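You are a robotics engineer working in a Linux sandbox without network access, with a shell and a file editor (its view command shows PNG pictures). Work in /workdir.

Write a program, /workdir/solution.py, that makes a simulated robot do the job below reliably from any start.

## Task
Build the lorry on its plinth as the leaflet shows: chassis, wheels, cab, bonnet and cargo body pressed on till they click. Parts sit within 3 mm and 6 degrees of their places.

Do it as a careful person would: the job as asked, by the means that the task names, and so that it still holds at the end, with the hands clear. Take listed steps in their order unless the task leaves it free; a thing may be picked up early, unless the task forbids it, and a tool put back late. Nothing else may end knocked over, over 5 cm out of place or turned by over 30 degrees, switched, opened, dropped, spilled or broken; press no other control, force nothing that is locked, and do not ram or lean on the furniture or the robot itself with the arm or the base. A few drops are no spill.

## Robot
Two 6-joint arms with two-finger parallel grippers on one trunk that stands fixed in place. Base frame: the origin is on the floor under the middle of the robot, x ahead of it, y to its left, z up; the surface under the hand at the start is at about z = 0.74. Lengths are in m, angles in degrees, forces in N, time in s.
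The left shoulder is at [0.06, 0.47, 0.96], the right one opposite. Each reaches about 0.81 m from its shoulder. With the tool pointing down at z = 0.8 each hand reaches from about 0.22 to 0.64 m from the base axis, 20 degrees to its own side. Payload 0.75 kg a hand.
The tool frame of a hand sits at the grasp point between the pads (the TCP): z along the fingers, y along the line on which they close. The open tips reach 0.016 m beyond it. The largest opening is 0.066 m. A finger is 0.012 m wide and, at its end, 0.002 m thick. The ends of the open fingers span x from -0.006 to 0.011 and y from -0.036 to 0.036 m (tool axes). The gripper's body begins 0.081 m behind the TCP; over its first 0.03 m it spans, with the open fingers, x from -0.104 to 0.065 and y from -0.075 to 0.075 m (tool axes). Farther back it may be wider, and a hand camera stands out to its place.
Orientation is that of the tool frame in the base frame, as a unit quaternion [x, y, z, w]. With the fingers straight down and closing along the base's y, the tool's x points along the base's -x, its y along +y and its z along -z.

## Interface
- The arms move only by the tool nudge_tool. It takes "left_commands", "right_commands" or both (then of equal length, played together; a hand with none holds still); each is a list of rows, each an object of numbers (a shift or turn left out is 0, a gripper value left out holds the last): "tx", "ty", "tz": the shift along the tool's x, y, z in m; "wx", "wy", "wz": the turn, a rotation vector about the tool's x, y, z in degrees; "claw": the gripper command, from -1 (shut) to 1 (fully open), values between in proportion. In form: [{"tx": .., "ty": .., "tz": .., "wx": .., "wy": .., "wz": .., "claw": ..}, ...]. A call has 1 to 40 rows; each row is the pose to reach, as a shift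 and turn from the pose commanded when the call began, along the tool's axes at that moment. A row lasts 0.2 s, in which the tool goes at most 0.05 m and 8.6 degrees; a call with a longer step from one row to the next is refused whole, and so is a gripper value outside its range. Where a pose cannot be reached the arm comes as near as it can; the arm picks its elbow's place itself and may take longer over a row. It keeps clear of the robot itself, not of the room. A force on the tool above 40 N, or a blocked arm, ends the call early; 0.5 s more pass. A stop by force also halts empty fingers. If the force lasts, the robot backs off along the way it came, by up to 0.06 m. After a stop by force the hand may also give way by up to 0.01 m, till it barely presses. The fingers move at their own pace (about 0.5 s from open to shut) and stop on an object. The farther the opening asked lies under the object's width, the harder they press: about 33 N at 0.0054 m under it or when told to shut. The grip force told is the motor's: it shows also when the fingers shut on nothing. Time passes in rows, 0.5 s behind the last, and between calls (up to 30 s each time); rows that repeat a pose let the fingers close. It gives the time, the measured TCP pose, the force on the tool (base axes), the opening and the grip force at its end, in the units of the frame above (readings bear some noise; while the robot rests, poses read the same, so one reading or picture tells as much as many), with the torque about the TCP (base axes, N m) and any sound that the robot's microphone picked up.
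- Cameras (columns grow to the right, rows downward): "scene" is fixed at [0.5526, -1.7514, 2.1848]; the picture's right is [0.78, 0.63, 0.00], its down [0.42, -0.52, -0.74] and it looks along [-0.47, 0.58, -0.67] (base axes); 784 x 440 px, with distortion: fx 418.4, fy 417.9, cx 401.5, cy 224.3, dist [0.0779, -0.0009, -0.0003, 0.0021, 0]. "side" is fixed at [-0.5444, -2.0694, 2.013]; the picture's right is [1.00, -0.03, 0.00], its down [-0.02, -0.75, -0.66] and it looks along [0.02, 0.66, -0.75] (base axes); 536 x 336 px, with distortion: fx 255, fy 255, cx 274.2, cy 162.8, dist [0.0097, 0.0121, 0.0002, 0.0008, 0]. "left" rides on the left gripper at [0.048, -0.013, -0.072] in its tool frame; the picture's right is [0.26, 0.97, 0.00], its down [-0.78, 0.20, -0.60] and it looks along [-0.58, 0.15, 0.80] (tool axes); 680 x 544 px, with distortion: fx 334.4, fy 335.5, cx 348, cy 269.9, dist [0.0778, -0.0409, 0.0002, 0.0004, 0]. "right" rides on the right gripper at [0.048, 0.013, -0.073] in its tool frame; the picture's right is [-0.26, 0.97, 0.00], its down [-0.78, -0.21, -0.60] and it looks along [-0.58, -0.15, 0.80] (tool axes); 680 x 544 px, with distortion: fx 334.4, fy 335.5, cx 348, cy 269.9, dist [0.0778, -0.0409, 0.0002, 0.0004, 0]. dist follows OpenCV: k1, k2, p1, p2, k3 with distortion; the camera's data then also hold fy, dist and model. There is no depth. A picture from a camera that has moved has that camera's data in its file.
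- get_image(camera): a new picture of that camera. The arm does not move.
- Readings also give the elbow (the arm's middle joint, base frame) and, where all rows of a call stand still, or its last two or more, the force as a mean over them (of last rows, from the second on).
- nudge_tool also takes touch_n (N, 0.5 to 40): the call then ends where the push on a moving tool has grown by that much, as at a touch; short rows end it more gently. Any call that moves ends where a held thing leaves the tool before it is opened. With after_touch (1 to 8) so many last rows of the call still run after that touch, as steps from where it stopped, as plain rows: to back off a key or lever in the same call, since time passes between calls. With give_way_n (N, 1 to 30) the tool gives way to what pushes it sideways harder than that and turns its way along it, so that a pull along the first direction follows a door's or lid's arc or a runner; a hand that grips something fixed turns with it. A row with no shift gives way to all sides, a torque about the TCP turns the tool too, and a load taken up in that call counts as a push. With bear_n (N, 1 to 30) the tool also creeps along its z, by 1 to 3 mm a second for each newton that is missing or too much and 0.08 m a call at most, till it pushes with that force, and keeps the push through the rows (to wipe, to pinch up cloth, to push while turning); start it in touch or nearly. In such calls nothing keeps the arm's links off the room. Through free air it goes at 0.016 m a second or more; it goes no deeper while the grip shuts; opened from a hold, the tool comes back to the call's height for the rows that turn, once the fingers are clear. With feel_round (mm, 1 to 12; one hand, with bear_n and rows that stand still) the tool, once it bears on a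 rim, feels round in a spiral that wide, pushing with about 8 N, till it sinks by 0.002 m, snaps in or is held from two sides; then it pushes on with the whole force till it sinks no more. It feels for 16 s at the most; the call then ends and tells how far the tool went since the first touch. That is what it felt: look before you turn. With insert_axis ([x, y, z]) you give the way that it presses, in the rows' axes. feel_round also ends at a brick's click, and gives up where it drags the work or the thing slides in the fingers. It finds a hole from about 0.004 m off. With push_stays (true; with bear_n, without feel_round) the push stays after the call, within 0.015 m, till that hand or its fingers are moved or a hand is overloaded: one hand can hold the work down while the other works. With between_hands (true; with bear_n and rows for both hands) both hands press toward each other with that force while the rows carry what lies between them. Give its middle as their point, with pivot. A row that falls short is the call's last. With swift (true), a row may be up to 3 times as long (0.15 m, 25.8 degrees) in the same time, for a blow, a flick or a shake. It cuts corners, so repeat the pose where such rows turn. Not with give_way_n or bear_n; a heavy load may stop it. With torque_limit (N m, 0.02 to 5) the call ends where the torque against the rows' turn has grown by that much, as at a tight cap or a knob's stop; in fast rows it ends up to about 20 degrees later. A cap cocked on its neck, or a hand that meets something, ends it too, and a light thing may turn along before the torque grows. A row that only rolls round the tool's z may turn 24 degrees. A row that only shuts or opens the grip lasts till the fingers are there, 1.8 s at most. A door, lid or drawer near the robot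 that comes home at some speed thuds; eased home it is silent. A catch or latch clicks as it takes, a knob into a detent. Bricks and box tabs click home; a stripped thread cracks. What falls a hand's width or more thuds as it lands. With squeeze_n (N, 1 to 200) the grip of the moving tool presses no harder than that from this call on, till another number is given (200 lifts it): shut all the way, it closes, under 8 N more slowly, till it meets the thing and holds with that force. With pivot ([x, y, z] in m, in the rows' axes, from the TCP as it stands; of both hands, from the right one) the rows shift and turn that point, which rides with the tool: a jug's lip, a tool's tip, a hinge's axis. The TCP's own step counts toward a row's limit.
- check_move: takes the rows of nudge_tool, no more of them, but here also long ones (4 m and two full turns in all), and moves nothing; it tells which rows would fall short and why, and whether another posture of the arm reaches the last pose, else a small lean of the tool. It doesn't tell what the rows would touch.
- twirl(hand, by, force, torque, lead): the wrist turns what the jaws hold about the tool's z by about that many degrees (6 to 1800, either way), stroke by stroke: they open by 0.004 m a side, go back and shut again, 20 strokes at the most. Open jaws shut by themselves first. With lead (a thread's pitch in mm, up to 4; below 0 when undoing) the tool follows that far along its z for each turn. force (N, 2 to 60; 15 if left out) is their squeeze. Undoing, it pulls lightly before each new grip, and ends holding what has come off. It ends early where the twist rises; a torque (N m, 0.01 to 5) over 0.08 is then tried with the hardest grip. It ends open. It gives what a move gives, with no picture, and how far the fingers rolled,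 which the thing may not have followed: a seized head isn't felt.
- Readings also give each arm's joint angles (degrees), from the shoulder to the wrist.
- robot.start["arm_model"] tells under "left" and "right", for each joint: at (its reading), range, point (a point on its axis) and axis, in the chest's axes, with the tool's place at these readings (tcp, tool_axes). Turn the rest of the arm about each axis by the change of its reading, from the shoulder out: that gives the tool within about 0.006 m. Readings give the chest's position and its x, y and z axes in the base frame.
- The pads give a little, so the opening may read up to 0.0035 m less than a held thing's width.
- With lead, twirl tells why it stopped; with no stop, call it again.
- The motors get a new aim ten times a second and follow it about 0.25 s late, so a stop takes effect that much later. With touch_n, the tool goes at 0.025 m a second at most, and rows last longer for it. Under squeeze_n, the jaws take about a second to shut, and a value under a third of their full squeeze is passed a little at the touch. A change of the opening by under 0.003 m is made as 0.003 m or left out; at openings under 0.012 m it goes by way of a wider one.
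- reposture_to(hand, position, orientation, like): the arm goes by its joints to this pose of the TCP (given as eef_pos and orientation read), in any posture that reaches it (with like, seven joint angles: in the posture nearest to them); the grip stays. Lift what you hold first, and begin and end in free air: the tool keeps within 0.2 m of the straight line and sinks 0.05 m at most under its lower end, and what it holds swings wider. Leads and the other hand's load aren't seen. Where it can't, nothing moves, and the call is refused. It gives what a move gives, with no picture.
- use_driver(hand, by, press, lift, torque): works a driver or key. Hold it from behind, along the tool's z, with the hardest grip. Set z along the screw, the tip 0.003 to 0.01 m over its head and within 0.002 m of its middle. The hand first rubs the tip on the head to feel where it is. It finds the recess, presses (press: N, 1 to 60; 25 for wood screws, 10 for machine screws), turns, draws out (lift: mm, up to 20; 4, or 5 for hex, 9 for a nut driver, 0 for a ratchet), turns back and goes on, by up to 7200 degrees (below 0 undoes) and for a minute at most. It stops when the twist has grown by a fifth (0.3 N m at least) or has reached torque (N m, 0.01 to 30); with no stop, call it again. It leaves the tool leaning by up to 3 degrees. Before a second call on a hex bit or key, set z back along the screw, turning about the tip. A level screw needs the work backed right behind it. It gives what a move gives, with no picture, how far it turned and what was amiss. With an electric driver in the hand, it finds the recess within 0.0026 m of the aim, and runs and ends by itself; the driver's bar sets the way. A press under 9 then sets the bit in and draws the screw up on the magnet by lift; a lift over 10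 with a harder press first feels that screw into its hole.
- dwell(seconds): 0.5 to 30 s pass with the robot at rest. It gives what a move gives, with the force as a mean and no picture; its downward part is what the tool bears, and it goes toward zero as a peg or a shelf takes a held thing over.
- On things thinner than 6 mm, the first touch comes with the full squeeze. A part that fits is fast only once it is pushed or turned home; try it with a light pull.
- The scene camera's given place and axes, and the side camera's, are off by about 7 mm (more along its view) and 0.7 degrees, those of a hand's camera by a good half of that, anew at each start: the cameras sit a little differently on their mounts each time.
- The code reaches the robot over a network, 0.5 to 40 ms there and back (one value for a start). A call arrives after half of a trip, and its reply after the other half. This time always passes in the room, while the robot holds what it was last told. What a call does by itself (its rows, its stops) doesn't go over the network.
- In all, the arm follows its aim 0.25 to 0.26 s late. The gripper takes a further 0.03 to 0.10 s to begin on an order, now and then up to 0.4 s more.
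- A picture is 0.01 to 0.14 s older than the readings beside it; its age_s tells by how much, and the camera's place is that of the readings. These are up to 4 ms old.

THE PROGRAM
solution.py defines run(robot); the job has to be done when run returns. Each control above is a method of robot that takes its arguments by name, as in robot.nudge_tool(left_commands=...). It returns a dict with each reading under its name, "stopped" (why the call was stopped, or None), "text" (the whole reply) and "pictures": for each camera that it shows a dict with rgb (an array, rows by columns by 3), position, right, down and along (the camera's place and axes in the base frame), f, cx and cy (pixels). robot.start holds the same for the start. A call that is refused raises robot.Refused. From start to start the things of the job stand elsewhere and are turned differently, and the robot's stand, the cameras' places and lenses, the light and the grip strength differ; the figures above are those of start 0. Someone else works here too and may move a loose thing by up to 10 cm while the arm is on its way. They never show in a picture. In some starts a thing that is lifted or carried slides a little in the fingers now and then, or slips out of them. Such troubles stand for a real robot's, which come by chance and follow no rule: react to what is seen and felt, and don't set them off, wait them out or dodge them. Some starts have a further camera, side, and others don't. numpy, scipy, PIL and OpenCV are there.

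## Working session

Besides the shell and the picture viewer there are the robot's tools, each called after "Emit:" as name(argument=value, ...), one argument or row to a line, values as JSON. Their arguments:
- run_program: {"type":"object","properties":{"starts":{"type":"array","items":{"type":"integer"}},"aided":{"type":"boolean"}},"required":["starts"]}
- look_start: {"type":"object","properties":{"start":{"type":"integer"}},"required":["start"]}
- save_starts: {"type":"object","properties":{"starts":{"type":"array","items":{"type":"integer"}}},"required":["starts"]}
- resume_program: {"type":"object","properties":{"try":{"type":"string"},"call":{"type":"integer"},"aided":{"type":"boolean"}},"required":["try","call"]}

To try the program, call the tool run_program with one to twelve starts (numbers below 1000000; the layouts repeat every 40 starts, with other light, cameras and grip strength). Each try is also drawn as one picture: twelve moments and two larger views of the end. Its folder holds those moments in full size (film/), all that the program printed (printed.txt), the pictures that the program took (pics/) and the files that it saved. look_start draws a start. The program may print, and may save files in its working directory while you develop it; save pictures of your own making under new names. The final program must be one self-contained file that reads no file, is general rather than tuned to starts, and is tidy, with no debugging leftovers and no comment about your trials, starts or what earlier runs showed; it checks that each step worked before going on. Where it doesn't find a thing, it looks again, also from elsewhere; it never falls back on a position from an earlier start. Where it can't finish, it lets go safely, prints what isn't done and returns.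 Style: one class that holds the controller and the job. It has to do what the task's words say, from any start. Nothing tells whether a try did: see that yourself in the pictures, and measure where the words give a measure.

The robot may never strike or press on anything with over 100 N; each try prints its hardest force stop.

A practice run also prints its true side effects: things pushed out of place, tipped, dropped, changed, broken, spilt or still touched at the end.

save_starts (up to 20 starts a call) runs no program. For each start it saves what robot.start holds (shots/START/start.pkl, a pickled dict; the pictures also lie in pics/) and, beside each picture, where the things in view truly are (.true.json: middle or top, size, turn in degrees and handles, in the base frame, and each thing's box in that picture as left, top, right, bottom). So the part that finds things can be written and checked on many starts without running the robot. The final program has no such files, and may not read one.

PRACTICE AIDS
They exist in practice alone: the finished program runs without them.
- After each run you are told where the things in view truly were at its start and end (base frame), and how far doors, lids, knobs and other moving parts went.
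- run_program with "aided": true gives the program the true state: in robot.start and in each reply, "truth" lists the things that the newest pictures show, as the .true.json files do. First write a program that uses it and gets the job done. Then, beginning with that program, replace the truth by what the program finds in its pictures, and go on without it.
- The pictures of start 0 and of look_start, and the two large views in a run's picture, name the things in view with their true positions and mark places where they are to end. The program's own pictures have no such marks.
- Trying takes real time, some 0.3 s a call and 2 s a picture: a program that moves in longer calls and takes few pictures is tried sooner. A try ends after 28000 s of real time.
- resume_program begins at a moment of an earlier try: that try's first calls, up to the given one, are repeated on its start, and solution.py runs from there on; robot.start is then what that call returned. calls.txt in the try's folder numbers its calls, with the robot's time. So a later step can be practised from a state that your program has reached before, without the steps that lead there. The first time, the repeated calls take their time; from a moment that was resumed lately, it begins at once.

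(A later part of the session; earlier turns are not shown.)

```bash
cd /workdir; cat src/f_find.py
```

```text
    # ------------------------------------------------------------ finding things

    def match_slab(self, view, body, paint, around, radius):
        """The place near a point where a flat rectangular body covers the most of its colour in a view."""
        cell, half = 0.005, np.linalg.norm(body.form.high[:2]) + 0.005
        count, inner = 2 * int((half + radius) / cell) + 1, 2 * int(half / cell) + 1
        ground = (pixel_grid((0, 0), (count, count), 1) - count // 2) * cell + around[:2]
        points = apply(inverse(self.camera(view)), np.c_[ground, np.full(len(ground), TABLE + 0.01)])
        uv = pixels(view, points)
        seen = sample(view.tones, uv.reshape(count, count, 2)).reshape(-1, 3)
        hit = cast(self.scene(view)[0][:4], np.zeros(3), unit(points))
        chroma = np.linalg.norm((seen - view.cast - TONES[PAINTS.index(paint)])[:, 1:], axis=1)
        votes = np.clip((0.16 - chroma) * 20, -1, 1) * (usable(view, uv) & (hit.item < 0) & (points[:, 2] > 0.05))
        best = None
        for yaw in np.arange(-12, 13, 1.5):
            local = np.abs((pixel_grid((0, 0), (inner, inner), 1) - inner // 2) * cell @ turn(Z, yaw)[:2, :2])
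            beyond = (local - body.form.high[:2]).max(1)
            template = np.where(beyond < 0, 0.3 + (beyond > -0.025), -1.0 * (beyond < 0.02))
            scores = cv2.matchTemplate(np.float32(votes).reshape(count, -1), np.float32(template).reshape(inner, -1),
                                       cv2.TM_CCORR)
            _, score, _, at = cv2.minMaxLoc(scores)
            if best is None or score > best[0]:
                best = score, pose(np.r_[around[:2] + (np.array(at) - len(scores) // 2) * cell, TABLE], turn(Z, yaw))
        return best[1]

    def refit(self, views, schedule):
        """Calibrates the views' arms afresh on the mats and the plinth."""
        cameras = [self.camera(view) for view in views]
        for view, camera in zip(views, cameras):
            k = slice(view.arm.slot, view.arm.slot + 24)
            view.arm.calibration[:], self.covariance[k], self.covariance[:, k] = 0, 0, 0
            self.covariance[k, k] = np.diag(CALIBRATION ** 2)
            view.error = gap(self.tool(view.arm, view.q), camera @ inverse(view.arm.mount))
        for body in self.bodies:
            self.doubt(body, (40, 40, 0.1), (0.02, 0.02, 5))
        self.adjust(views, schedule)

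    def find_mat(self, arm):
        """Looks at an arm's mat from several sides, which also shows how far the arm's readings are off."""
        mat, views, mirror = self.add_body(arm.name + ' mat'), [], np.array([1, arm.side, 1])
        target = np.array([0.44, 0.06 + 0.28 * arm.side, TABLE])
        for offset, along, distance, turned in MAT_VIEWS:
            if not self.face(arm, target + offset * mirror, sights_along(along * mirror, distance), turned):
                raise RuntimeError('no place to look from')
            view, = self.look([arm])
            place = self.match_slab(view, mat, 'mat', target, 0.16 if not views else 0.07 if len(views) < 3 else 0.02)
            if not views:
                mat.T, mat.found = place, True
            tool = self.tool(arm, view.q)
            view.error = gap(tool, mat.T @ inverse(place) @ tool) * (len(views) < 3)
            views.append(view)
            if len(views) <= 3:
                self.refit(views, WIDEST_FIT)
            target = mat.T[:3, 3]
            for _, T in self.furniture if arm is self.left else ():
                T[:2, 3] = target[:2]
        self.refit(views, WIDE_FIT)
        self.mats.append(mat)
        self.park(arm)
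        return views

    def survey(self):
        """Finds the mats, the plinth and the parts."""
        self.bodies, self.mats, self.covariance = [], [], self.covariance[:48, :48]
        self.make_way(None)
        views = self.find_mat(self.left)
        self.mats[0].found = False
        views += self.find_mat(self.right)
        self.mats[0].found = True
        self.plinth = self.add_body('plinth')
        between = (self.mats[0].T + self.mats[1].T)[:3, 3] / 2
        self.plinth.T = self.match_slab(views[len(MAT_VIEWS) - 1], self.plinth, 'slate', between, 0.05)
        self.plinth.found = True
        self.refit(views, WIDEST_FIT)
        self.find_parts(views)
        for body in self.bodies:
            body.home = body.T
            body.sure |= body.kind not in PINCHES

    def ground(self, places):
        """The height of the table, mat or plinth at each of many places."""
        height = np.full(len(places), TABLE)
        for slab in self.mats + [self.plinth]:
            over = (np.abs((places[:, :2] - slab.T[:2, 3]) @ slab.T[:2, :2]) < slab.form.high[:2]).all(1)
            height[over] = TABLE + slab.form.highs[0, 2]
        return height

    def mask(self, view, body=None):
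        """Notes where a view shows bare backdrop, or strikes one more body out of that."""
        rays = sight(view, pixel_grid((0, 0), view.size, 2))
        items, owners = self.scene(view)
        if body:
            view.open &= cast([item for item, owner in zip(items, owners) if owner is body], np.zeros(3), rays).item < 0
            return
        furniture = [(form, inverse(self.camera(view)) @ T) for form, T in self.furniture[1:]]
        hit = cast(items + furniture, np.zeros(3), rays)
        fixed = [self.table[0]] + [body.form for body in self.mats + [self.plinth]]
        view.open = np.isin(hit.item, [k for k, ((form, _), owner) in enumerate(zip(items, owners))
                                       if any(form is other for other in fixed) or getattr(owner, 'fitted', False)])
        view.backdrop = np.maximum(plausibility(view, hit.paint, 1.7) + 0.8, -2.6)

    def guesses(self, body, looks, places, askew):
        """The likeliest ways in which a part lies at one of the places, flat or askew on top of other things."""
        form, random, count = body.form, np.random.default_rng(0), 12000 * (1 + askew)
        turns, heights = map(np.array, zip(*form.rests))
        leans = int(form.size < LARGE and not askew)

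        def poses(g):
            """Middles and turns for rows of x, y, yaw, rest, leaning on a slab's edge, height and two tilts."""
            rest, arm = g[:, 3].astype(int), 0.3 * form.size * g[:, 4:5]
            levels = np.array([self.ground(g[:, :2] + arm * way) for way in ((0, 1), (0, -1), (-1, 0), (1, 0))])
            tilts = (levels[::2] - levels[1::2]).T * 2 / form.size + g[:, 6:]
            turned = Rotation.from_rotvec(np.c_[tilts, np.zeros(len(g))]).as_matrix() @ about(Z, g[:, 2]) @ turns[rest]
            return np.c_[g[:, :2], levels.mean(0) + heights[rest] + np.abs(g[:, 5])], turned

        points = np.c_[places, self.ground(places) + 0.012 + 0.03 * askew]
        hints = [sample(cv2.blur(maps.max(0), (5, 5)), pixels(view, apply(inverse(camera), points))[:, None] / 2)
                 for view, maps, camera in looks]
        odds = np.mean(hints, 0).ravel() ** 2 + 1e-4
        spread = np.r_[form.size, form.size, 110, 0, 0, askew * np.array([0.08, 1.5, 1.5])]
        g = np.c_[places[random.choice(len(places), count, p=odds / odds.sum())], random.uniform(0, 360, count),
                  random.integers(0, len(turns), count), random.integers(0, 1 + leans, count),
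                  random.normal(size=(count, 3)) * askew * [0.05, 0.2, 0.2]]
        for detail, keep, jitter in SIFTINGS[:2] * askew + SIFTINGS + [(150, 5 + 3 * leans, 0)]:
            middles, turned = poses(g)
            merits = sum(support(*look, form, middles, turned, detail) for look in looks) * (1 + 0.12 * (g[:, 3] == 0))
            order = np.argsort(-merits)
            g = g[order[distinct(body.kind, form.size, middles[order], turned[order], keep)]]
            if jitter:
                g = np.vstack([g, np.c_[g[:, :4], leans - g[:, 4], g[:, 5:]]]
                              + [g + random.normal(size=g.shape) * spread * jitter for _ in range(30)])
        return [pose(middle, R) @ pose(-centre(form)) for middle, R in zip(*poses(g))]

    def rate(self, body, looks, T, askew):
        """Fits a part from a guessed pose, and rates the result by its colours and edges."""
        body.parent, body.T, body.found, large = None, T, True, body.form.size > LARGE
        if large and not askew:
            self.doubt(body, (6, 6, 0.1), (0.05, 0.05, 6))
        else:
            self.doubt(body, (4, 4, 2 + 2 * askew), (5, 5, 8))
        self.adjust([look[0] for look in looks], WIDE_FIT if large or askew else FINE_FIT, only=body)
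        colours = sum(coverage(view, maps, body.form, inverse(camera) @ body.T) for view, maps, camera in looks) / 12
        rating = max(colours, 0) * min(body.score / 0.55, 1) + (body.score - 0.3) * body.seen
        return Record(rating=rating * (1 + 0.02 * body.T[2, 2] - 0.05 * askew), colours=colours, score=body.score,
                      seen=body.seen, T=body.T)

    def identify(self, body, views, places=None, poses=(), askew=False):
        """Finds how a part lies, at one of the places or near some poses; returns the ratings of all distinct ways."""
        form, looks = body.form, [(view, evidence(view, body.form), self.camera(view)) for view in views]
        fits = [self.rate(body, looks, T, askew) for T in poses]
        for loosely in range(1 + askew) if places is not None else ():
            fits += [self.rate(body, looks, T, loosely) for T in self.guesses(body, looks, places, loosely)]
        if places is not None:
            best = max(fits, key=lambda fit: fit.rating).T
            middle, variants = apply(best, centre(form)), best[:3, :3] @ QUARTER_TURNS
            restful = (variants[:, 2] @ np.array([R[2] for R, _ in form.rests]).T).max(1)
            variants = variants[restful >= min(0.85, restful.max() - 0.1)]
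            colours = sum(support(*look, form, np.tile(middle, (len(variants), 1)), variants) for look in looks)
            likely = [k for k in np.argsort(-colours) if colours[k] > 0.6 * colours.max() or variants[k, 2, 2] > 0.85]
            turns = np.concatenate([[best[:3, :3]], variants[likely]])
            for k in distinct(body.kind, form.size, np.zeros((len(turns), 3)), turns, 8)[1:]:
                fits.append(self.rate(body, looks, pose(middle, turns[k]) @ pose(-centre(form)), askew))
        fits.sort(key=lambda fit: -fit.rating)
        poses = np.array([fit.T @ pose(centre(form)) for fit in fits])
        body.T, body.score, body.seen = fits[0].T, fits[0].score, fits[0].seen
        self.doubt(body, (2, 2, 1.5), (3, 3, 4))
        return [fits[k] for k in distinct(body.kind, form.size, poses[:, :3, 3], poses[:, :3, :3], 4)]

    def places(self, around, radius):
        """Points on the table near a place."""
        grid = pixel_grid(around[:2] - radius, around[:2] + radius, 0.004)
        return grid[np.abs(grid[:, 0] - self.table[1][0, 3]) < 0.195]

    def judge(self, body, fits, margin):
        """Keeps a part as found if its best fit is good, and as sure if no other comes near."""
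        body.found = fits[0].score > 0.35 and fits[0].colours > 0
        body.sure = body.found and (len(fits) == 1 or fits[1].rating < margin * fits[0].rating)

    def find_parts(self, views):
        """Finds the parts of the leaflet's steps on and around the mats, the large ones first."""
        self.parts = [self.add_body(kind) for kind, *_ in STEPS]
        for view in views:
            self.mask(view)
        for index in FINDING_ORDER:
            body, side = self.parts[index], int(index in ON_RIGHT_MAT)
            mat, own = self.mats[side], [view for view in views if view.arm is self.arms[side]]
            if index in STANDS:
                place, angle = STANDS[index]
                fits = self.identify(body, own, poses=[mat.T @ pose(np.array(place) / 1000, turn(X, angle))])
            else:
                fits = self.identify(body, own, self.places(mat.T[:3, 3], 0.26))
            self.judge(body, fits, 0.88)
            body.sure &= body.kind != 'drum' or body.T[2, 2] > 0.9
            for view in views:
                self.mask(view, body)

    def free_arm(self, spot):
        """The nearer empty hand, opened, with the other one out of its way."""
        arm = self.left if spot[1] > 0 else self.right
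        arm = self.other(arm) if arm.held else arm
        self.park(self.other(arm))
        self.open_freely(arm, FULL_OPENING)
        return arm

    def look_round(self, spot, distance):
        """Views of a spot from three sides."""
        arm, views = self.free_arm(spot), []
        for along, turned in SPOT_VIEWS:
            if self.face(arm, spot, sights_along(np.array(along) * [1, arm.side, 1], distance), turned):
                views += self.observe([arm], WIDE_FIT)
                self.mask(views[-1])
        return views or self.fail('no place to look from')

    def check_ends(self, body, views):
        """Turns a drum's pose end for end unless its dark hole shows in the bottom rather than in the top."""
        arm, votes, circle = self.free_arm(self.middle(body)), 0, about(Z, np.arange(0, 360, 30)) @ X
        sights = [way for sign in (1, -1) for way in sights_along(sign * 0.9 * body.T[:3, 2] - Z, 0.15)]
        if abs(body.T[2, 2]) < 0.8 and self.face(arm, self.middle(body), sights):
            views = views + self.observe([arm])
        for view in views:
            T = inverse(self.camera(view)) @ body.T
            for level, sign in ((0, 1), (body.form.high[2], -1)):
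                points = apply(T, np.vstack([circle * 0.002, circle * 0.007]) + Z * level)
                facing, uv = sign * unit(points[0]) @ T[:3, 2], pixels(view, points)
                free = cast(self.scene(view)[0], np.zeros(3), unit(points)).t > np.linalg.norm(points, axis=1) - 0.002
                if facing > 0.25 and free.all() and usable(view, uv).all():
                    middle, rim = np.median(sample(view.tones, uv)[:, 0].reshape(2, -1), 1)
                    votes += sign * facing * (rim - middle - 0.12)
        self.note(f'ends {votes:.2f}')  # dev
        if votes < 0:
            body.T = body.T @ pose(Z * body.form.high[2], turn(X, 180))

    def locate(self, body):
        """Looks for a part where it was last, then all over the table, and makes sure of it from close by."""
        self.attach(body, None)
        last = np.r_[self.middle(body)[:2], TABLE + 0.02]
        for spot, radius in [(last, 0.14)] + [(slab.T[:3, 3], 0.28) for slab in self.mats + [self.plinth]]:
            nearby = 0.02
            if not body.found:
                views = self.look_round(spot, 0.2 + 0.7 * radius)
                fits = self.identify(body, views, self.places(spot, radius), [body.T], True)
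                self.judge(body, fits, 0)
                hint = max(fits, key=lambda fit: fit.colours)
                if not body.found and hint.colours > 1000 * body.form.size:
                    body.T, body.found, nearby = hint.T, True, 0.04
            if body.found:
                spot, body.hidden = self.middle(body), True
                try:
                    views = self.look_round(spot, 0.13 + 0.6 * body.form.size)
                finally:
                    body.hidden = False
                self.judge(body, self.identify(body, views, self.places(spot, nearby), [body.T], True), np.inf)
            if body.sure:
                return self.check_ends(body, views) if body.kind == 'drum' else None
        self.fail('the ' + body.kind + ' is nowhere to be seen')
```

```bash
cd /workdir; cat src/g_move.py
```

```text
    # ------------------------------------------------------------ moving

    def play(self, tracks):
        """Sends (arm, commanded poses) tracks in step; tells whether they ran to their end."""
        length = max(len(poses) for _, poses in tracks)
        for begin in range(0, length, 40):
            rows, ends = {}, []
            for arm, poses in tracks:
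                poses = [poses[min(k, len(poses) - 1)] for k in range(begin, min(begin + 40, length))]
                shifts = [gap(arm.command, T) * ([1] * 3 + [180 / np.pi] * 3) for T in poses]
                rows[arm.name + '_commands'] = [
                    dict(zip(('tx', 'ty', 'tz', 'wx', 'wy', 'wz'), map(float, v)), claw=arm.claw) for v in shifts]
                ends.append(poses[-1])
            self.read(self.robot.nudge_tool(**rows))
            text, stopped = self.reply['text'], self.reply['stopped']
            for (arm, _), end in zip(tracks, ends):
                arm.command = arm.reading if stopped else end
                arm.adrift |= bool(stopped) or 'out of reach' in text
            if stopped:
                return False
        return True

    def drive(self, tracks):
        """Plays tracks that have to run to their end."""
        if not self.play([(arm, self.bridged(arm.command, poses)) for arm, poses in tracks]):
            raise RuntimeError(self.reply['stopped'])

    def lead(self, arm, q, drift):
        """How far the command has to lead soft joints that drift up (1), down (-1) or not at all."""
        sag = np.array([[[0, 0.85, 0.2, 0.2, 0.2, 0]], [[0, 0.3, 0.2, 0.2, 0.2, 0]]]) * gravity_load(arm.side, q)
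        falling, rising = arm.lag[:, None] - sag
        return (rising + falling) / 2 + drift * (rising - falling) / 2

    def track(self, arm, waypoints, pace, force=np.zeros(3)):
        """Commanded poses that take the readings through the waypoints, and the joints' drift at the end."""
        path = [arm.q]
        for q in waypoints:
            tools = forward(arm.side, np.linspace(path[-1], q, 9)).tool
            strides = np.linalg.norm(np.reshape([gap(A, B) for A, B in zip(tools, tools[1:])], (-1, 2, 3)), axis=2)
            path += list(np.linspace(path[-1], q, int(8 * (strides / [0.032, 0.11]).max() / pace) + 2)[1:])
        drifts = [np.zeros(6)]
        for change in np.diff(path, axis=0):
            drifts.append(np.clip(drifts[-1] + change / 0.1, -1, 1))
        path, drifts = np.array(path[1:] + path[-1:] * 2), np.array(drifts[1:] + drifts[-1:] + drifts[:1])
        commands = path + self.lead(arm, path, drifts) + give(arm.side, path, force, TIP)
        return forward(arm.side, commands).tool, drifts[-2]

    @staticmethod
    def bridged(start, poses):
        """The poses, with others in between wherever a row would be too long."""
        rows = [start]
        for T in poses:
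            last, v = rows[-1], gap(rows[-1], T)
            count = int(max(np.linalg.norm(v[:3]) / 0.048, np.linalg.norm(v[3:]) / 0.145)) + 1
            rows += [last @ step(v * k / count) for k in range(1, count + 1)]
        return rows[1:]

    def follow(self, arm, waypoints, pace=1.0, learn=True):
        poses, drift = self.track(arm, waypoints, pace)
        self.drive([(arm, poses)])
        if learn:
            arm.lag += 0.3 * np.clip(waypoints[-1] - arm.q, -0.4, 0.4) * np.array([drift == -1, drift == 1])

    def line(self, arm, T):
        """Waypoints of the straight way to T, as far as the arm reaches."""
        start = self.tool(arm)
        v = gap(start, T)
        count = int(np.linalg.norm(v[:3]) / 0.012) + 1
        q = self.joints(arm, np.array([start @ step(v * k / count) for k in range(1, count + 1)]))
        return list(q[np.cumprod(joint_room(q) > -4) > 0]) or [arm.q]

    def settle(self, arm, T, within):
        """Goes straight to a pose nearby, and corrects until the readings agree; tells whether the way was free.

        Small corrections spare the shoulder, which sticks the most."""
        way, least = unit(gap(self.tool(arm), T)[:3]), np.inf
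        for rounds in range(6):
            error, change = gap(self.tool(arm), T), self.joints(arm, T) - arm.q
            off, turned = np.linalg.norm(error.reshape(2, 3), axis=1)
            least = min(least, np.linalg.norm(error[:3] - way * min(error[:3] @ way, 0)))
            if off < within and turned < 0.018 or rounds > (2 if least > BLOCKED else 4):
                break
            if rounds and abs(change[1]) < 0.6:
                rates = point_rates(arm.side, arm.q, PINCH_POINT) * np.repeat([1, 0.06], 3)[:, None]
                self.follow(arm, [arm.q + np.linalg.lstsq(rates * (np.arange(6) != 1), rates @ change, None)[0]], 0.4)
            else:
                self.follow(arm, self.line(arm, T), 0.4)
        return least < BLOCKED

    def open_to(self, arm, width):
        arm.claw = float(np.clip(2 * width / FULL_OPENING - 1, -1, 1))
        self.drive([(arm, [arm.command] * 2)])

    def park(self, arm):
        """Takes an arm out of the way; there, an absolute move makes its commanded pose known again."""
        if arm.command is not None and np.abs(arm.q - PARK).max() > 4:
            self.travel(arm, PARK)
        if arm.adrift:
            arm.command, arm.adrift = forward(arm.side, PARK).tool, False
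            self.read(self.robot.reposture_to(
                hand=arm.name, position=arm.command[:3, 3].tolist(), like=np.insert(PARK, 2, 0).tolist(),
                orientation=Rotation.from_matrix(arm.command[:3, :3]).as_quat().tolist()))

    def exert(self, arm, T, force, point):
        """Pushes with a point of the tool, so that the tool keeps the pose T for all that its joints give."""
        q = self.joints(arm, T)[None]
        bend = give(arm.side, q, force, point)
        command = forward(arm.side, q + bend + self.lead(arm, q, np.clip(bend / 0.2, -1, 1))).tool[0]
        self.drive([(arm, [arm.command @ step(gap(arm.command, command) / 2), command, command])])

    def push(self, arm, way, point, forces):
        """Pushes along a way, harder and harder, till it clicks or gives way; level pushes slant down, never up."""
        start, extra, sounds = self.tool(arm), np.zeros(3), self.snaps + self.pops
        slanted = way - Z * 0.25 * (1 + way[2])
        for force in forces:
            shift = self.tool(arm)[:3, 3] - start[:3, 3]
            ahead, slip = way * (shift @ way), shift - way * (shift @ way)
            if self.snaps + self.pops > sounds or np.linalg.norm(ahead + 0.6 * slip) > 0.008:
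                break
            wanted = slanted * force - SLIP_STIFFNESS * slip
            self.exert(arm, pose(ahead) @ start, wanted + extra, point)
            extra = np.clip(extra + 0.6 * np.clip(wanted + arm.force, -5, 5), -10, (10, 10, -10 * way[2]))

    def lean(self, arm, degrees):
        """Sets the joints' aims so far from where they would rest."""
        q = arm.q[None]
        way = gap(arm.command, forward(arm.side, q + self.lead(arm, q, 0) + degrees).tool[0])
        shares = np.linspace(0, 1, int(np.linalg.norm(way[:3]) / 0.012) + 2)[1:]
        self.drive([(arm, [arm.command @ step(way * share) for share in shares])])

    def relax(self, arm, force=np.zeros(3)):
        self.lean(arm, give(arm.side, arm.q, force, PINCH_POINT))

    def band(self, arm):
        """The middle and the half width of the leads within which an arm's joints stick."""
        middle, edge = self.lead(arm, np.array([arm.q] * 2), np.c_[0:2])
        return middle, 0.85 * (edge - middle)

    def steer(self, arm, point, wanted, bias):
        """The plain shift of the command that makes the sticking joints move a point as wanted, and their changes."""
        rates, (middle, half) = point_rates(arm.side, arm.q, point), self.band(arm)
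        lead, shift = np.clip(joints_for(arm.side, arm.command) - arm.q - middle - bias, -half, half), np.zeros(3)
        for reach in (0.002, 0.001, 0.0005, 0.0002):
            shifts = shift + reach * self.scatter
            leads = lead + shifts @ np.linalg.inv(rates)[:, :3].T
            changes = leads - (1 - CREEPING) * np.clip(leads, -half, half)
            errors = (changes @ rates.T - np.r_[wanted, 0, 0, 0]) * np.repeat([1, 0.04], 3)
            k = ((errors ** 2).sum(1) + 0.01 * (shifts ** 2).sum(1)).argmin()
            shift = shifts[k]
        return shift, changes[k]

    def creep(self, arm, T, point, way, entry):
        """Edges a point of the tool along a way to where it is at T; where it catches, from entry on, it circles."""
        heading = np.linalg.solve(point_rates(arm.side, arm.q, point), np.r_[way, 0, 0, 0])
        self.lean(arm, self.band(arm)[1] * np.clip(heading * 0.03, -0.8, 0.8))
        across, bias, offset, mark, stuck, free = np.linalg.svd(way[None])[2][1:], 0.0, 0.0, np.inf, 0, 0.0
        slack, sounds = (arm.command - arm.reading)[:3, 3], self.snaps + self.pops
        for _ in range(160):
            error, q = apply(T, point) - apply(self.tool(arm), point), arm.q
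            left, lead, stuck = error @ way, (arm.command - arm.reading)[:3, 3] @ way, stuck + 1
            aside, clear, inside = error - way * left, left > entry + 0.002, left < entry - 0.003
            if left < mark - 0.0007:
                offset = -aside if stuck > 9 and not clear else offset
                free = lead if left > entry or mark > 1 else min(lead, free + 0.001)
                mark, stuck = left, 0
            angle = np.sqrt(5.5 * max(stuck - 7, 0)) * (not clear)
            self.trace(left, aside, (lead - free) * 1000, -arm.force @ way, stuck)  # dev
            arrived = left < (0.0015 if stuck > 3 else -0.001)
            blocked = angle > 15 or stuck > 15 and (clear or not entry)
            if arrived or blocked or self.snaps + self.pops > sounds:
                break
            aside = aside + offset + np.array([np.cos(angle), np.sin(angle)]) @ across * angle * 0.00013
            ahead = 0.0014 if inside else 0.001 * np.clip(1.5 - np.linalg.norm(aside) / 0.001, 0.4, 1)
            shift, changes = self.steer(arm, point, aside * (0.25 if inside else 0.5) + way * ahead, bias)
            strain = across @ ((arm.command - arm.reading)[:3, 3] + shift - slack) @ across
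            shift -= strain * (1 - LEADS[2] / max(np.linalg.norm(strain), LEADS[2]))
            shift -= way * max(lead + shift @ way - free - LEADS[not (clear or inside)] - 0.0001 * stuck, 0)
            self.drive([(arm, [pose(shift) @ arm.command])])
            bias = np.clip(bias + 0.3 * (changes - arm.q + q), -0.4, 0.4)
        self.drive([(arm, [pose(way * min(free - lead, 0)) @ arm.command])])

    # ------------------------------------------------------------ keeping clear

    def limbs(self, arm, q=None):
        """An arm's fingers, hand and forearm as obstacles."""
        q = arm.q if q is None else q
        chain = forward(arm.side, q + self.misreading(arm, q))
        along = Rotation.align_vectors([chain.points[3] - chain.points[2]], [Z])[0].as_matrix()
        return self.fingers(chain.tool, arm.width) + [
            (self.forms['hand'], chain.tool), (self.forms['forearm'], pose(chain.points[2], along))]

    def obstacles(self, but=()):
        return self.furniture + [self.platform] + self.items(but)

    def hand_balls(self, width):
        """The hand as balls in the tool's axes; they grow with the distance from the fingertips."""
        finger = self.finger_skin + Y * width / 2
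        points = np.vstack([finger, finger * [1, -1, 1], self.hand_skin])
        return points, np.interp(-points[:, 2], [0.0, 0.04, 0.1], [0, 0.002, 0.006])

    def room(self, arm, q, width, items, limit=0.008, load=None):
        """The least gap between the items and an arm, with the body that it holds, at each of many readings."""
        chain = forward(arm.side, q + self.misreading(arm, q))
        points, radii = self.hand_balls(width)
        if load:
            extra = apply(load.T, load.form.points[load.form.lottery < 0.25])
            points, radii = np.vstack([points, extra]), np.r_[radii, np.zeros(len(extra))]
        forearms = pose(chain.points[:, 2], chain.axes[:, 3, :, None] * -arm.side * Z)
        return np.minimum(clearance(items, chain.tool, points, radii, limit),
                          clearance(items, forearms, np.linspace(0 * Z, FOREARM * Z, 8), 0.04, limit))

    def route(self, arm, q):
        """Waypoints of the lowest clear way to a reading, with the hand drawn back at its ends if need be; or none."""
        items, options = self.obstacles([arm.held]) + self.limbs(self.other(arm)), []
        for backs in ((0, 0), (0, 0.07), (0.07, 0), (0.07, 0.07)):
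            ends = [self.joints(arm, self.tool(arm, end) @ pose(-Z * back)) if back else end
                    for end, back in zip((arm.q, q), backs)]
            if any(back and joint_room(end) < -3 for end, back in zip(ends, backs)):
                continue
            for height in (0, 0.05, 0.1, 0.16, 0.22):
                top = self.tool(arm, np.array(ends))[:, 2, 3].max() + height
                route = [arm.q, ends[0]] + [self.raised(arm, end, top) for end in ends if height] + [ends[1], q]
                route = route[:1] + [b for a, b in zip(route, route[1:]) if a is not b]
                path = np.vstack([np.linspace(a, b, int(np.abs(b - a).max() / 1.5) + 2)
                                  for a, b in zip(route, route[1:])])
                gaps = self.room(arm, path, arm.width, items, 0.025, arm.held)
                tips = self.tool(arm, path)[:, :3, 3]
                wanted = np.minimum(*[gaps[k] - 0.002 + 0.15 * np.linalg.norm(tips - tips[k], axis=1) for k in (0, -1)])
                if gaps.min() > min(gaps[0], gaps[-1], 0.002) - 0.001:
                    options.append(((gaps - np.minimum(wanted, 0.024)).min(), route))
                    if options[-1][0] > 0:
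                        break
            if options:
                return max(options, key=lambda option: option[0])[1][1:]
        return []

    def travel(self, arm, q):
        """Goes a clear way to a reading; if there is none, by way of the parking place or with the other arm parked."""
        route = self.route(arm, q)
        if not route:
            mover = self.other(arm) if q is PARK else arm
            self.follow(mover, self.route(mover, PARK) or self.fail('no clear way'))
        self.follow(arm, route or self.route(arm, q) or self.fail('no clear way'))

    def raised(self, arm, q, level):
        """A reading with the tool above where it is at q: straight up as far as it reaches, then from the shoulder."""
        T = self.tool(arm, q)
        for share in (1, 0.7, 0.4, 0):
            higher = self.joints(arm, pose(Z * share * (level - T[2, 3])) @ T)
            if joint_room(higher) > -3 and np.abs(higher - q).max() < 50:
                break
        reach = np.hypot(T[0, 3] - 0.06, T[1, 3] - 0.47 * arm.side)
        return higher - np.eye(6)[1] * np.degrees((1 - share) * (level - T[2, 3]) / reach)

    def face(self, arm, target, sights, turned=0.0, avoid=()):
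        """Makes the camera look at a point, by the cheapest sight that the arm can take; tells whether it could."""
        lens, tools, costs = arm.mount @ pose(rotation=turn(X, 16)), [], []
        for direction, distance, cost in sights:
            rolls = Rotation.align_vectors([direction], [Z])[0].as_matrix() @ about(Z, np.arange(0, 360, 15))
            tools += list(pose(target - direction * distance, rolls) @ inverse(lens))
            costs += [cost] * len(rolls)
        q = self.joints(arm, np.array(tools))
        costs = costs + 0.7 * np.abs(q[:, 3]) + 0.5 * np.abs(q[:, 5] - turned) + 1e4 * (joint_room(q) < 4)
        items = self.obstacles([arm.held]) + self.limbs(self.other(arm)) + list(avoid)
        for some in np.array_split(np.argsort(costs)[:(costs < 1e4).sum()], 20):
            clear = some[self.room(arm, q[some], arm.width, items, 0.03, arm.held) > 0.029] if len(some) else some
            route = self.route(arm, q[clear[0]]) if len(clear) else []
            if route:
                self.follow(arm, route)
                return True
        return False

    def watch(self, holder, carrier, T):
        """Brings the free hand to where it sees a part go onto its carrier at T; returns the arms that see it."""
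        arm, body, spot = self.other(holder), holder.held, (T @ holder.held.T)[:3, 3]
        marks = [apply(self.where(thing), thing.form.points) for thing in (body, carrier)]
        marks = [points[np.argsort(np.linalg.norm(points - spot, axis=1) * self.random.random(len(points)))[:120]]
                 for points in marks]
        items, own = self.items() + self.limbs(holder), unit(spot - (T @ holder.mount)[:3, 3])
        directions = [turn(Z, heading) @ turn(Y, dip) @ X for heading in range(0, 360, 20) for dip in (22, 36, 50)]
        merits = []
        for direction in directions:
            eye = spot - direction * 0.2
            shown = [(cast(items, eye, unit(points - eye)).t > np.linalg.norm(points - eye, axis=1) - 0.001).mean()
                     for points in marks]
            merits.append(np.sqrt(np.prod(np.add(shown, 0.01))) * (0.3 + np.linalg.norm(np.cross(direction, own))))
        sights = [(direction, distance, 300 * (1 - merit / max(merits)) + 900 * distance)
                  for direction, merit in zip(directions, merits) for distance in (0.17, 0.21, 0.26, 0.32)]
        ahead = [limb for back in (0, HOVER) for limb in self.limbs(holder, self.joints(holder, T @ pose(-Z * back)))]
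        self.open_freely(arm, FULL_OPENING)
        return [holder, arm] if self.face(arm, spot, sights, avoid=ahead) else [holder]

    def back_off(self, arm):
        """Draws the hand back along its fingers or upward, whichever is clearer."""
        T, items = self.tool(arm), self.obstacles([arm.held])
        ways = [self.line(arm, pose(way * HOVER) @ T) for way in (-T[:3, 2], unit(Z - T[:3, 2]), Z)]
        gaps = [self.room(arm, np.array(way), arm.width, items, 0.005, arm.held).min() + 5e-4 * len(way)
                for way in ways]
        self.follow(arm, ways[int(np.argmax(gaps))], 0.3, learn=False)

    def open_freely(self, arm, width):
        """Opens or shuts an empty hand, drawing it back first where the fingers lack room."""
        for _ in range(2):
            if self.room(arm, arm.q[None], width, self.obstacles())[0] < 0.005:
                self.back_off(arm)
        self.open_to(arm, width)
```

```bash
cd /workdir; sed -n 1,350p src/i_job.py
```

```text
    # ------------------------------------------------------------ pressing and sliding

    def touch(self, arm, T, normal, opening=0.0):
        """Brings the fingertips to just before a surface, where T would touch it."""
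        self.open_freely(arm, opening)
        self.travel(arm, self.joints(arm, pose(normal * 0.006 + Z * LIFT) @ T))
        before = self.where(self.plinth)
        self.observe([arm], WIDE_FIT)
        T = self.where(self.plinth) @ inverse(before) @ T
        self.settle(arm, pose(normal * 0.005) @ T, 0.001)
        self.observe([arm])
        self.settle(arm, pose(normal * 0.001) @ T, 0.001)

    def withdraw(self, arm, normal):
        self.relax(arm)
        self.follow(arm, self.line(arm, pose(normal * 0.005) @ self.tool(arm)), 0.3, learn=False)
        self.back_off(arm)

    def best_poke(self, arms, points, normal):
        """The handiest arm and pose to press on one of some (point, cost) pairs; None if there is none."""
        options = [(cost + extra, arm, T) for arm in arms for point, extra in points
                   for cost, T in [self.fingertip_pose(arm, point, normal)] if np.isfinite(cost)]
        return min(options, key=lambda option: option[0])[1:] if options else None

    def poise(self, arms, points, normal):
        """Brings the handiest of some arms to touch one of some (point, cost) pairs; returns that arm."""
        arm, T = self.best_poke(arms, points, normal) or self.fail('no way to press')
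        self.touch(arm, T, normal)
        return arm

    def bracing(self, index):
        """Where the chassis, or else the plinth, can be held down so that a wheel's push shifts neither."""
        wheel = np.array(STEPS[index][1]) / 1000
        spots = [(apply(self.where(self.parts[0]), (x, 0, 0.024)), x, 0) for x in (-0.118, -0.065, 0.028, 0.08, 0.104)]
        spots += [(apply(self.plinth.T, (x, -0.058 * np.sign(wheel[1]), 0.0117)), x, 2.5)
                  for x in (-0.14, -0.055, -0.025, 0.005, 0.04, 0.135)]
        return [(point, cost + 20 * abs(x - wheel[0])) for point, x, cost in spots]

    def loose(self):
        return [part for part in self.parts if part.found and part.parent is None]

    def riders(self, slab):
        """A slab with all that stands on it."""
        return [slab] + [part for part in self.parts if self.rides(part, slab)] + [
            part for part in self.loose()
            if (np.abs(apply(inverse(slab.T), self.middle(part))[:2]) < slab.form.high[:2]).all()]

    def blockers(self, slab, goal):
        """The loose parts that a slab would run into on its way to a pose; None if anything else is in that way."""
        form, riders = slab.form, self.riders(slab)
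        rim = form.points[(form.solid == 0) & (form.points[:, 2] < 0.001) & (form.lottery < 0.2)] + Z * 0.005
        way = np.array([slab.T @ step(gap(slab.T, goal) * share) for share in np.linspace(0, 1, 6)])

        def blocks(items):
            gaps = clearance(items, way, rim, 0.0, 0.013)
            return gaps.min() < gaps[0] - 0.003

        if blocks([self.platform] + self.items(riders + self.loose())):
            return None
        return [part for part in self.loose() if part not in riders and blocks([(part.form, part.T)])]

    def clear_way(self, slab, goal):
        """Sets aside the loose parts that lie in a slab's way."""
        for body in self.blockers(slab, goal) or ():
            if not body.sure:
                self.locate(body)
            starts = self.both_ratings(body, body.T, Z * LIFT, PICK_PLAY)
            grasp = self.best_grasp(body, starts, starts)
            if np.isfinite(grasp.cost):
                self.take(body, grasp, Z * LIFT)
                self.set_aside(grasp.arm)
            else:
                self.dislodge(body)
                self.locate(body)

    def slide(self, slab, goal, hands, onset=((0.5, 0), (1, 0.5))):
        """Slides a slab to a pose with hands that hold or touch it: (arm, tool pose in its axes, steady force) each.

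        The onset gives the shares of that force and of the drag with which the hands begin."""
        start, motion, riders = slab.T, gap(slab.T, goal), self.riders(slab)
        shares = np.linspace(0, 1, int(np.linalg.norm(motion[:3]) / 0.005) + 4)
        way = start @ np.array([step(motion * share) for share in shares])
        drag = unit(goal[:3, 3] - start[:3, 3]) * DRAGS[slab is self.plinth] / len(hands)
        slab.sure, slab.slid = False, True
        try:
            for poses, (press, pull) in zip((way[:1], way[:1], way[1:], way[-1:]), (*onset, (1, 1), (0.5, 0.3))):
                self.drive([(arm, self.track(arm, self.joints(arm, poses @ hold), 9, force * press + drag * pull)[0])
                            for arm, hold, force in hands])
        finally:
            moved = np.mean([gap(start, self.tool(arm) @ inverse(hold)) for arm, hold, _ in hands], 0)
            for body in riders:
                if body.parent is None:
                    body.T = start @ step(moved * [1, 1, 0, 0, 0, 1]) @ inverse(start) @ body.T
            self.note('slid', gap(goal, slab.T))  # dev

    def shove(self, mat, goal):
        """Slides a mat to a pose, held by its edges between the fingertips of both hands."""
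        self.clear_way(mat, goal)
        self.make_way(None)
        riders, half, best = self.riders(mat), mat.form.highs[0], (np.inf, None)
        normals = [mat.T[:3, 1] * arm.side for arm in self.arms]
        for x in (0, 0.03, -0.03, -0.06, 0.06, -0.1, -0.14):
            if x * x / half[1] < best[0] - 2.5:
                costs, tools = zip(*[self.fingertip_pose(
                    arm, apply(mat.T, (x, half[1] * arm.side, half[2] * 0.58)), normal, riders, goal @ inverse(mat.T))
                    for arm, normal in zip(self.arms, normals)])
                best = min(best, (sum(costs) + x * x / half[1], tools), key=lambda option: option[0])
        holds = [inverse(mat.T) @ T for T in best[1] or self.fail('no way to take hold of the ' + mat.kind)]
        for arm, hold, normal in zip(self.arms, holds, normals):
            self.touch(arm, mat.T @ hold, normal)
        self.slide(mat, goal, [(arm, hold, -normal * SQUEEZE) for arm, hold, normal in zip(self.arms, holds, normals)])
        for arm, normal in zip(self.arms, normals):
            self.withdraw(arm, normal)
        self.make_way(None)
        self.find_slab(mat, riders)

    def tow(self, goal):
        """Drags the plinth to a pose by the middle of its chassis, bearing down a little lest that spring off."""
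        plinth, chassis, ends = self.plinth, self.parts[0], []
        self.clear_way(plinth, goal)
        for plinth.T in (goal, plinth.T):
            ends.append(self.both_ratings(chassis, self.where(chassis), Z * LIFT, PICK_PLAY))
        grasp = self.best_grasp(chassis, *ends)
        arm = grasp.arm if np.isfinite(grasp.cost) else self.fail('no way to tow the plinth')
        self.note(f'tow {arm.name} {grasp.cost:.1f}', gap(plinth.T, goal))  # dev
        self.make_way(arm)
        self.shake(plinth, *SLIDE / 5)
        self.clasp(chassis, grasp)
        try:
            self.slide(plinth, goal, [(arm, inverse(plinth.T) @ self.tool(arm), -Z * BEARING)])
            self.relax(arm, -Z * BEARING / 2)
        finally:
            self.release(arm, chassis)
        self.find_slab(plinth)
        self.note('found', gap(goal, plinth.T))  # dev
        self.press_again()

    def push_back(self):
        """Pushes the plinth toward where it came from, with the open fingertips against the lorry's bumper."""
        plinth, motion = self.plinth, gap(self.plinth.T, self.plinth.home)
        veer = np.clip(motion[5], -motion[0], motion[0])
        aside = np.clip(motion[1], *motion[0] * (veer / 2 + np.array([-SIDEWAYS, SIDEWAYS])))
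        goal, normal = plinth.T @ step(np.array([motion[0], aside, 0, 0, 0, veer])), -plinth.T[:3, 0]
        self.clear_way(plinth, goal)
        tools = np.array([self.where(self.parts[0]) @ pose(BUMPER, turn(Y, -lean) @ turn(X, 180)) @ pose(-FINGER_EDGE)
                          for lean in (4, 9, 14)])
        ends, before = (tools, goal @ inverse(plinth.T) @ tools), pose(normal * 0.006) @ tools
        costs = np.array([np.maximum(*[self.awkwardness(arm, end, Z * LIFT) for end in ends])
                          - 300 * self.room(arm, self.joints(arm, before), PUSHING_WIDTH, self.obstacles())
                          for arm in self.arms])
        if np.isinf(costs).all():
            self.fail('no way to push the plinth')
        a, k = np.unravel_index(costs.argmin(), costs.shape)
        arm, hold = self.arms[a], inverse(plinth.T) @ tools[k]
        self.note(f'push back {arm.name} {np.round(costs, 1).tolist()}', gap(plinth.T, goal))  # dev
        self.make_way(arm)
        self.touch(arm, plinth.T @ hold, normal, PUSHING_WIDTH)
        self.slide(plinth, goal, [(arm, hold, -Z * BEARING)], ((0, 0.6), (0.4, 0.9)))
        self.withdraw(arm, normal)
        self.find_slab(plinth)
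        self.note('found', gap(goal, plinth.T))  # dev

    def find_slab(self, slab, riders=()):
        """Finds the plinth or a mat again after it has moved, and takes the loose things on it along."""
        arm, start, loose = self.free_arm(slab.T[:3, 3]), slab.T, [body for body in riders[1:] if body.parent is None]
        for body in loose:
            body.hidden = True
        slab.sure = False
        for along, turned in SPOT_VIEWS:
            if not self.face(arm, slab.T[:3, 3], sights_along(np.array(along) * [1, arm.side, 1], 0.36), turned):
                continue
            if slab.sure:
                self.observe([arm], WIDE_FIT)
                break
            self.doubt(slab, (15, 15, 0.1), (0.02, 0.02, 5))
            views = self.observe([arm], WIDEST_FIT)
            if slab.score < GOOD_FIT:
                slab.T = self.match_slab(views[0], slab, PAINTS[slab.form.paints[0]], start[:3, 3], 0.12)
                self.doubt(slab, (15, 15, 0.1), (0.02, 0.02, 5))
                self.observe([arm], WIDEST_FIT, [slab])
            slab.sure = slab.score > GOOD_FIT - 0.05
        for body in loose:
            body.T, body.hidden = slab.T @ inverse(start) @ body.T, False
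            self.doubt(body, (2, 2, 1), (1, 1, 3))
        self.park(arm)

    # ------------------------------------------------------------ handling parts

    def carrier(self, index):
        return self.parts[CARRIERS[index]] if index else self.plinth

    def place(self, index):
        """Where a part belongs, reckoned from the body that carries it."""
        nominal = [pose(np.array(place) / 1000, turn(X, angle)) for _, place, angle, _ in STEPS] + [np.eye(4)]
        return self.where(self.carrier(index)) @ inverse(nominal[CARRIERS[index]]) @ nominal[index]

    def misfit(self, index):
        """How far a part is from its place: sideways, in height and in degrees."""
        body = self.parts[index]
        place, middle = self.place(index), pose(centre(body.form))
        errors = np.array([gap(place @ twin @ middle, self.where(body) @ middle) for twin in body.form.grasps.twins])
        errors[:, 5] *= body.kind not in ROUND
        error = errors[np.linalg.norm(errors[:, 3:], axis=1).argmin()]
        return np.linalg.norm(error[:2]), error[2], np.degrees(np.linalg.norm(error[3:]))

    def widest(self, arm, body, T, width, play):
        """The widest opening, up to some play, with which the fingers clear all but a part on their way to T."""
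        q, others = self.joints(arm, T @ pose(np.outer([0, 0.012, 0.025, HOVER], -Z))), self.limbs(self.other(arm))
        shares = np.array([1, 0.7, 0.5, 0.35, 0.2])
        openings = [opening_for(width, play * share) for share in shares]
        gaps = np.array([self.room(arm, q, opening, self.obstacles([body] if share < 0.6 else []) + others).min()
                         for share, opening in zip(shares, openings)])
        return openings[np.argmax(gaps > np.minimum(0.001 + 0.001 * shares, gaps.max() - 0.0002))]

    def make_way(self, worker):
        """Parks the arms, but for the one that is about to work."""
        for arm in self.arms:
            if arm is not worker or arm.adrift:
                self.park(arm)

    def clasp(self, body, grasp):
        """Closes a hand on a part that lies somewhere, is fitted or is held out by the other hand."""
        arm, body.T, giver = grasp.arm, body.T @ grasp.start, self.other(grasp.arm)
        sink = Z * 0.001 * (np.ptp(np.vstack(body.form.corners) @ body.T[2, :3]) < 0.008 and not giver.held)

        def target(back):
            return pose(-sink) @ self.where(body) @ grasp.tool @ pose(-Z * back)

        self.open_freely(arm, self.widest(arm, body, pose(sink) @ target(0), grasp.width, 0.012))
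        self.travel(arm, self.joints(arm, target(HOVER)))
        if giver.held:
            self.fade(arm, 60)
            self.observe([giver, arm], WIDEST_FIT)
        elif not body.fitted:
            self.doubt(body, (3, 3, 1), (2, 2, 4))
        for back, schedule, least in ((0.02, WIDE_FIT, 0.27), (0, FINE_FIT, 0.24), (0, FINE_FIT, 0.12)):
            expected, body.score = self.middle(body), 0.35
            self.observe([arm] + [giver] * bool(giver.held), schedule)
            if body.score < least or np.linalg.norm(self.middle(body) - expected) > 0.012:
                body.found = body.sure = bool(giver.held) or body.fitted
                self.plinth.sure &= not body.fitted
                self.fail('the ' + body.kind + ' is not where it was')
            if not self.settle(arm, target(back), 0.0015):
                body.sure = False
                self.fail('the fingers cannot get at the ' + body.kind)
        self.open_to(arm, 0)
        if abs(arm.width - grasp.width + 0.0012) > min(0.004, 0.55 * grasp.width):
            body.sure = False
            self.open_to(arm, opening_for(grasp.width, 0.004))
            self.fail('the fingers missed the ' + body.kind)
        arm.grip = grasp.width

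    def seize(self, body, grasp):
        self.clasp(body, grasp)
        self.attach(body, grasp.arm)
        body.T = inverse(grasp.tool @ inverse(step(gap(inverse(body.T), grasp.tool) * [1, 0, 1, 0, 1, 0])))

    def take(self, body, grasp, lift):
        """Picks a part up, and makes grasps like this one dearer in case it has to be picked up again."""
        self.make_way(grasp.arm)
        alike = np.linalg.norm(body.form.grasps.tools - grasp.tool, axis=(1, 2)) < 0.45
        body.shunned, body.clicked, body.refused = body.shunned + 0.7 * alike, False, False
        lay = body.parent is None
        self.seize(body, grasp)
        body.home = self.where(body) if lay else body.home
        self.follow(grasp.arm, self.line(grasp.arm, pose(lift) @ self.tool(grasp.arm)), 0.4)

    def release(self, arm, body):
        self.open_to(arm, self.widest(arm, body, self.tool(arm), arm.grip, 0.006))
        self.follow(arm, self.line(arm, self.tool(arm) @ pose(-Z * HOVER)), 0.4)

    def hand_over(self, body, grasp):
        """Passes a part to the other hand, which takes it by the given grasp."""
        giver = self.other(grasp.arm)
        cost, T = self.meeting(body, giver, inverse(body.T), grasp.start @ grasp.tool)
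        self.travel(giver, self.joints(giver, T) if np.isfinite(cost) else self.fail('the hands cannot meet'))
        self.inspect([giver])
        second = (grasp.start @ grasp.tool)[None]
        if np.isinf(self.crowding(inverse(body.T), giver.grip - 0.002, second, np.array([grasp.width - 0.002]))):
            self.fail('the ' + body.kind + ' sits badly in the fingers')
        self.seize(body, grasp)
        self.doubt(body, (1, 0.2, 1), 2)
        self.release(giver, body)
        self.inspect([grasp.arm, giver])
        self.park(giver)

    def holding(self, arm):
        return arm.width > max(arm.grip - 0.006, 0.3 * arm.grip)

    def inspect(self, eyes, share=1.0):
        """Looks how the part sits in the first of some hands after it may have slipped, and where the plinth is."""
        arm, body = eyes[0], eyes[0].held
        if not self.holding(arm):
            raise RuntimeError('the ' + body.kind + ' has slipped out')
        self.shake(body, *SLIP * share / 4)
        self.shake(self.plinth, *SLIDE * share / 10)
        self.fade(arm, 10 * share)
        self.observe(eyes, WIDE_FIT, [body, self.plinth])

    def check_grip(self, arm, poses):
        """Makes sure that the hand can take these poses."""
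        q = self.joints(arm, np.array(poses))
        if joint_room(q).min() < -3 or self.room(arm, q, arm.width, self.obstacles([arm.held])).min() < -0.0025:
            raise RuntimeError('the ' + arm.held.kind + ' sits badly in the fingers')

    def let_go(self, eyes, parent):
        body = eyes[0].held
        self.attach(body, parent)
        self.release(eyes[0], body)
        self.doubt(body, 1.5, 2)
        self.observe(eyes, FINE_FIT, [body])

    def set_down(self, arm, stop):
        body = arm.held

        def target(level):
            return pose(Z * level) @ stop @ inverse(body.T)

        self.travel(arm, self.joints(arm, target(0.015)))
        self.inspect([arm])
        self.check_grip(arm, [target(0)])
        self.settle(arm, target(0.004), 0.0015)
        self.creep(arm, target(0), apply(body.T, centre(body.form)), -Z, 0)
        self.let_go([arm], None)
        body.sure = body.score > 0.4

    def set_aside(self, arm):
        """Puts the held part on the table, as nearly on one of its sides as the present grasp allows."""
        body, form = arm.held, arm.held.form
        turns = self.pokes @ body.T[:3, :3]
        ups = np.array([R[2] @ twin[:3, :3] for R, _ in form.rests for twin in form.grasps.twins])
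        heights = -(turns[:, 2] @ (np.vstack(form.corners) - centre(form)).T).min(1)
        stops = [pose(spot + np.outer(heights, Z), turns) @ pose(-centre(form)) for spot in self.free_spots(body)]
        stops = np.concatenate([body.home[None]] + stops)
        costs = self.awkwardness(arm, stops @ inverse(body.T), Z * LIFT) + 30 * (np.arange(len(stops)) == 0)
        costs -= 60 * (stops[:, 2, :3] @ ups.T).max(1) + stops[:, 2, 2]
        order = np.argsort(costs)[:min(np.isfinite(costs).sum(), 400)]
        stops = stops[order] if len(order) else self.fail('no place to put the ' + body.kind)
        tools, opening = stops @ inverse(body.T), opening_for(arm.grip, 0.002)
        gaps = [self.room(arm, self.joints(arm, tools @ pose(-Z * back)), opening, self.obstacles([body]))
                for back in (0, 0.02, HOVER)]
        self.set_down(arm, stops[np.minimum(np.min(gaps, 0), 0.001).argmax()])
        body.sure = False

    # ------------------------------------------------------------ the job

    def aim(self, index, arm, twin, level):
        """The tool's pose with the held part so far above its place, and in the middle of any passage there."""
        _, pegs, *shift = np.array(PASSAGES.get(index, (0,) * 4)) / 1000
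```

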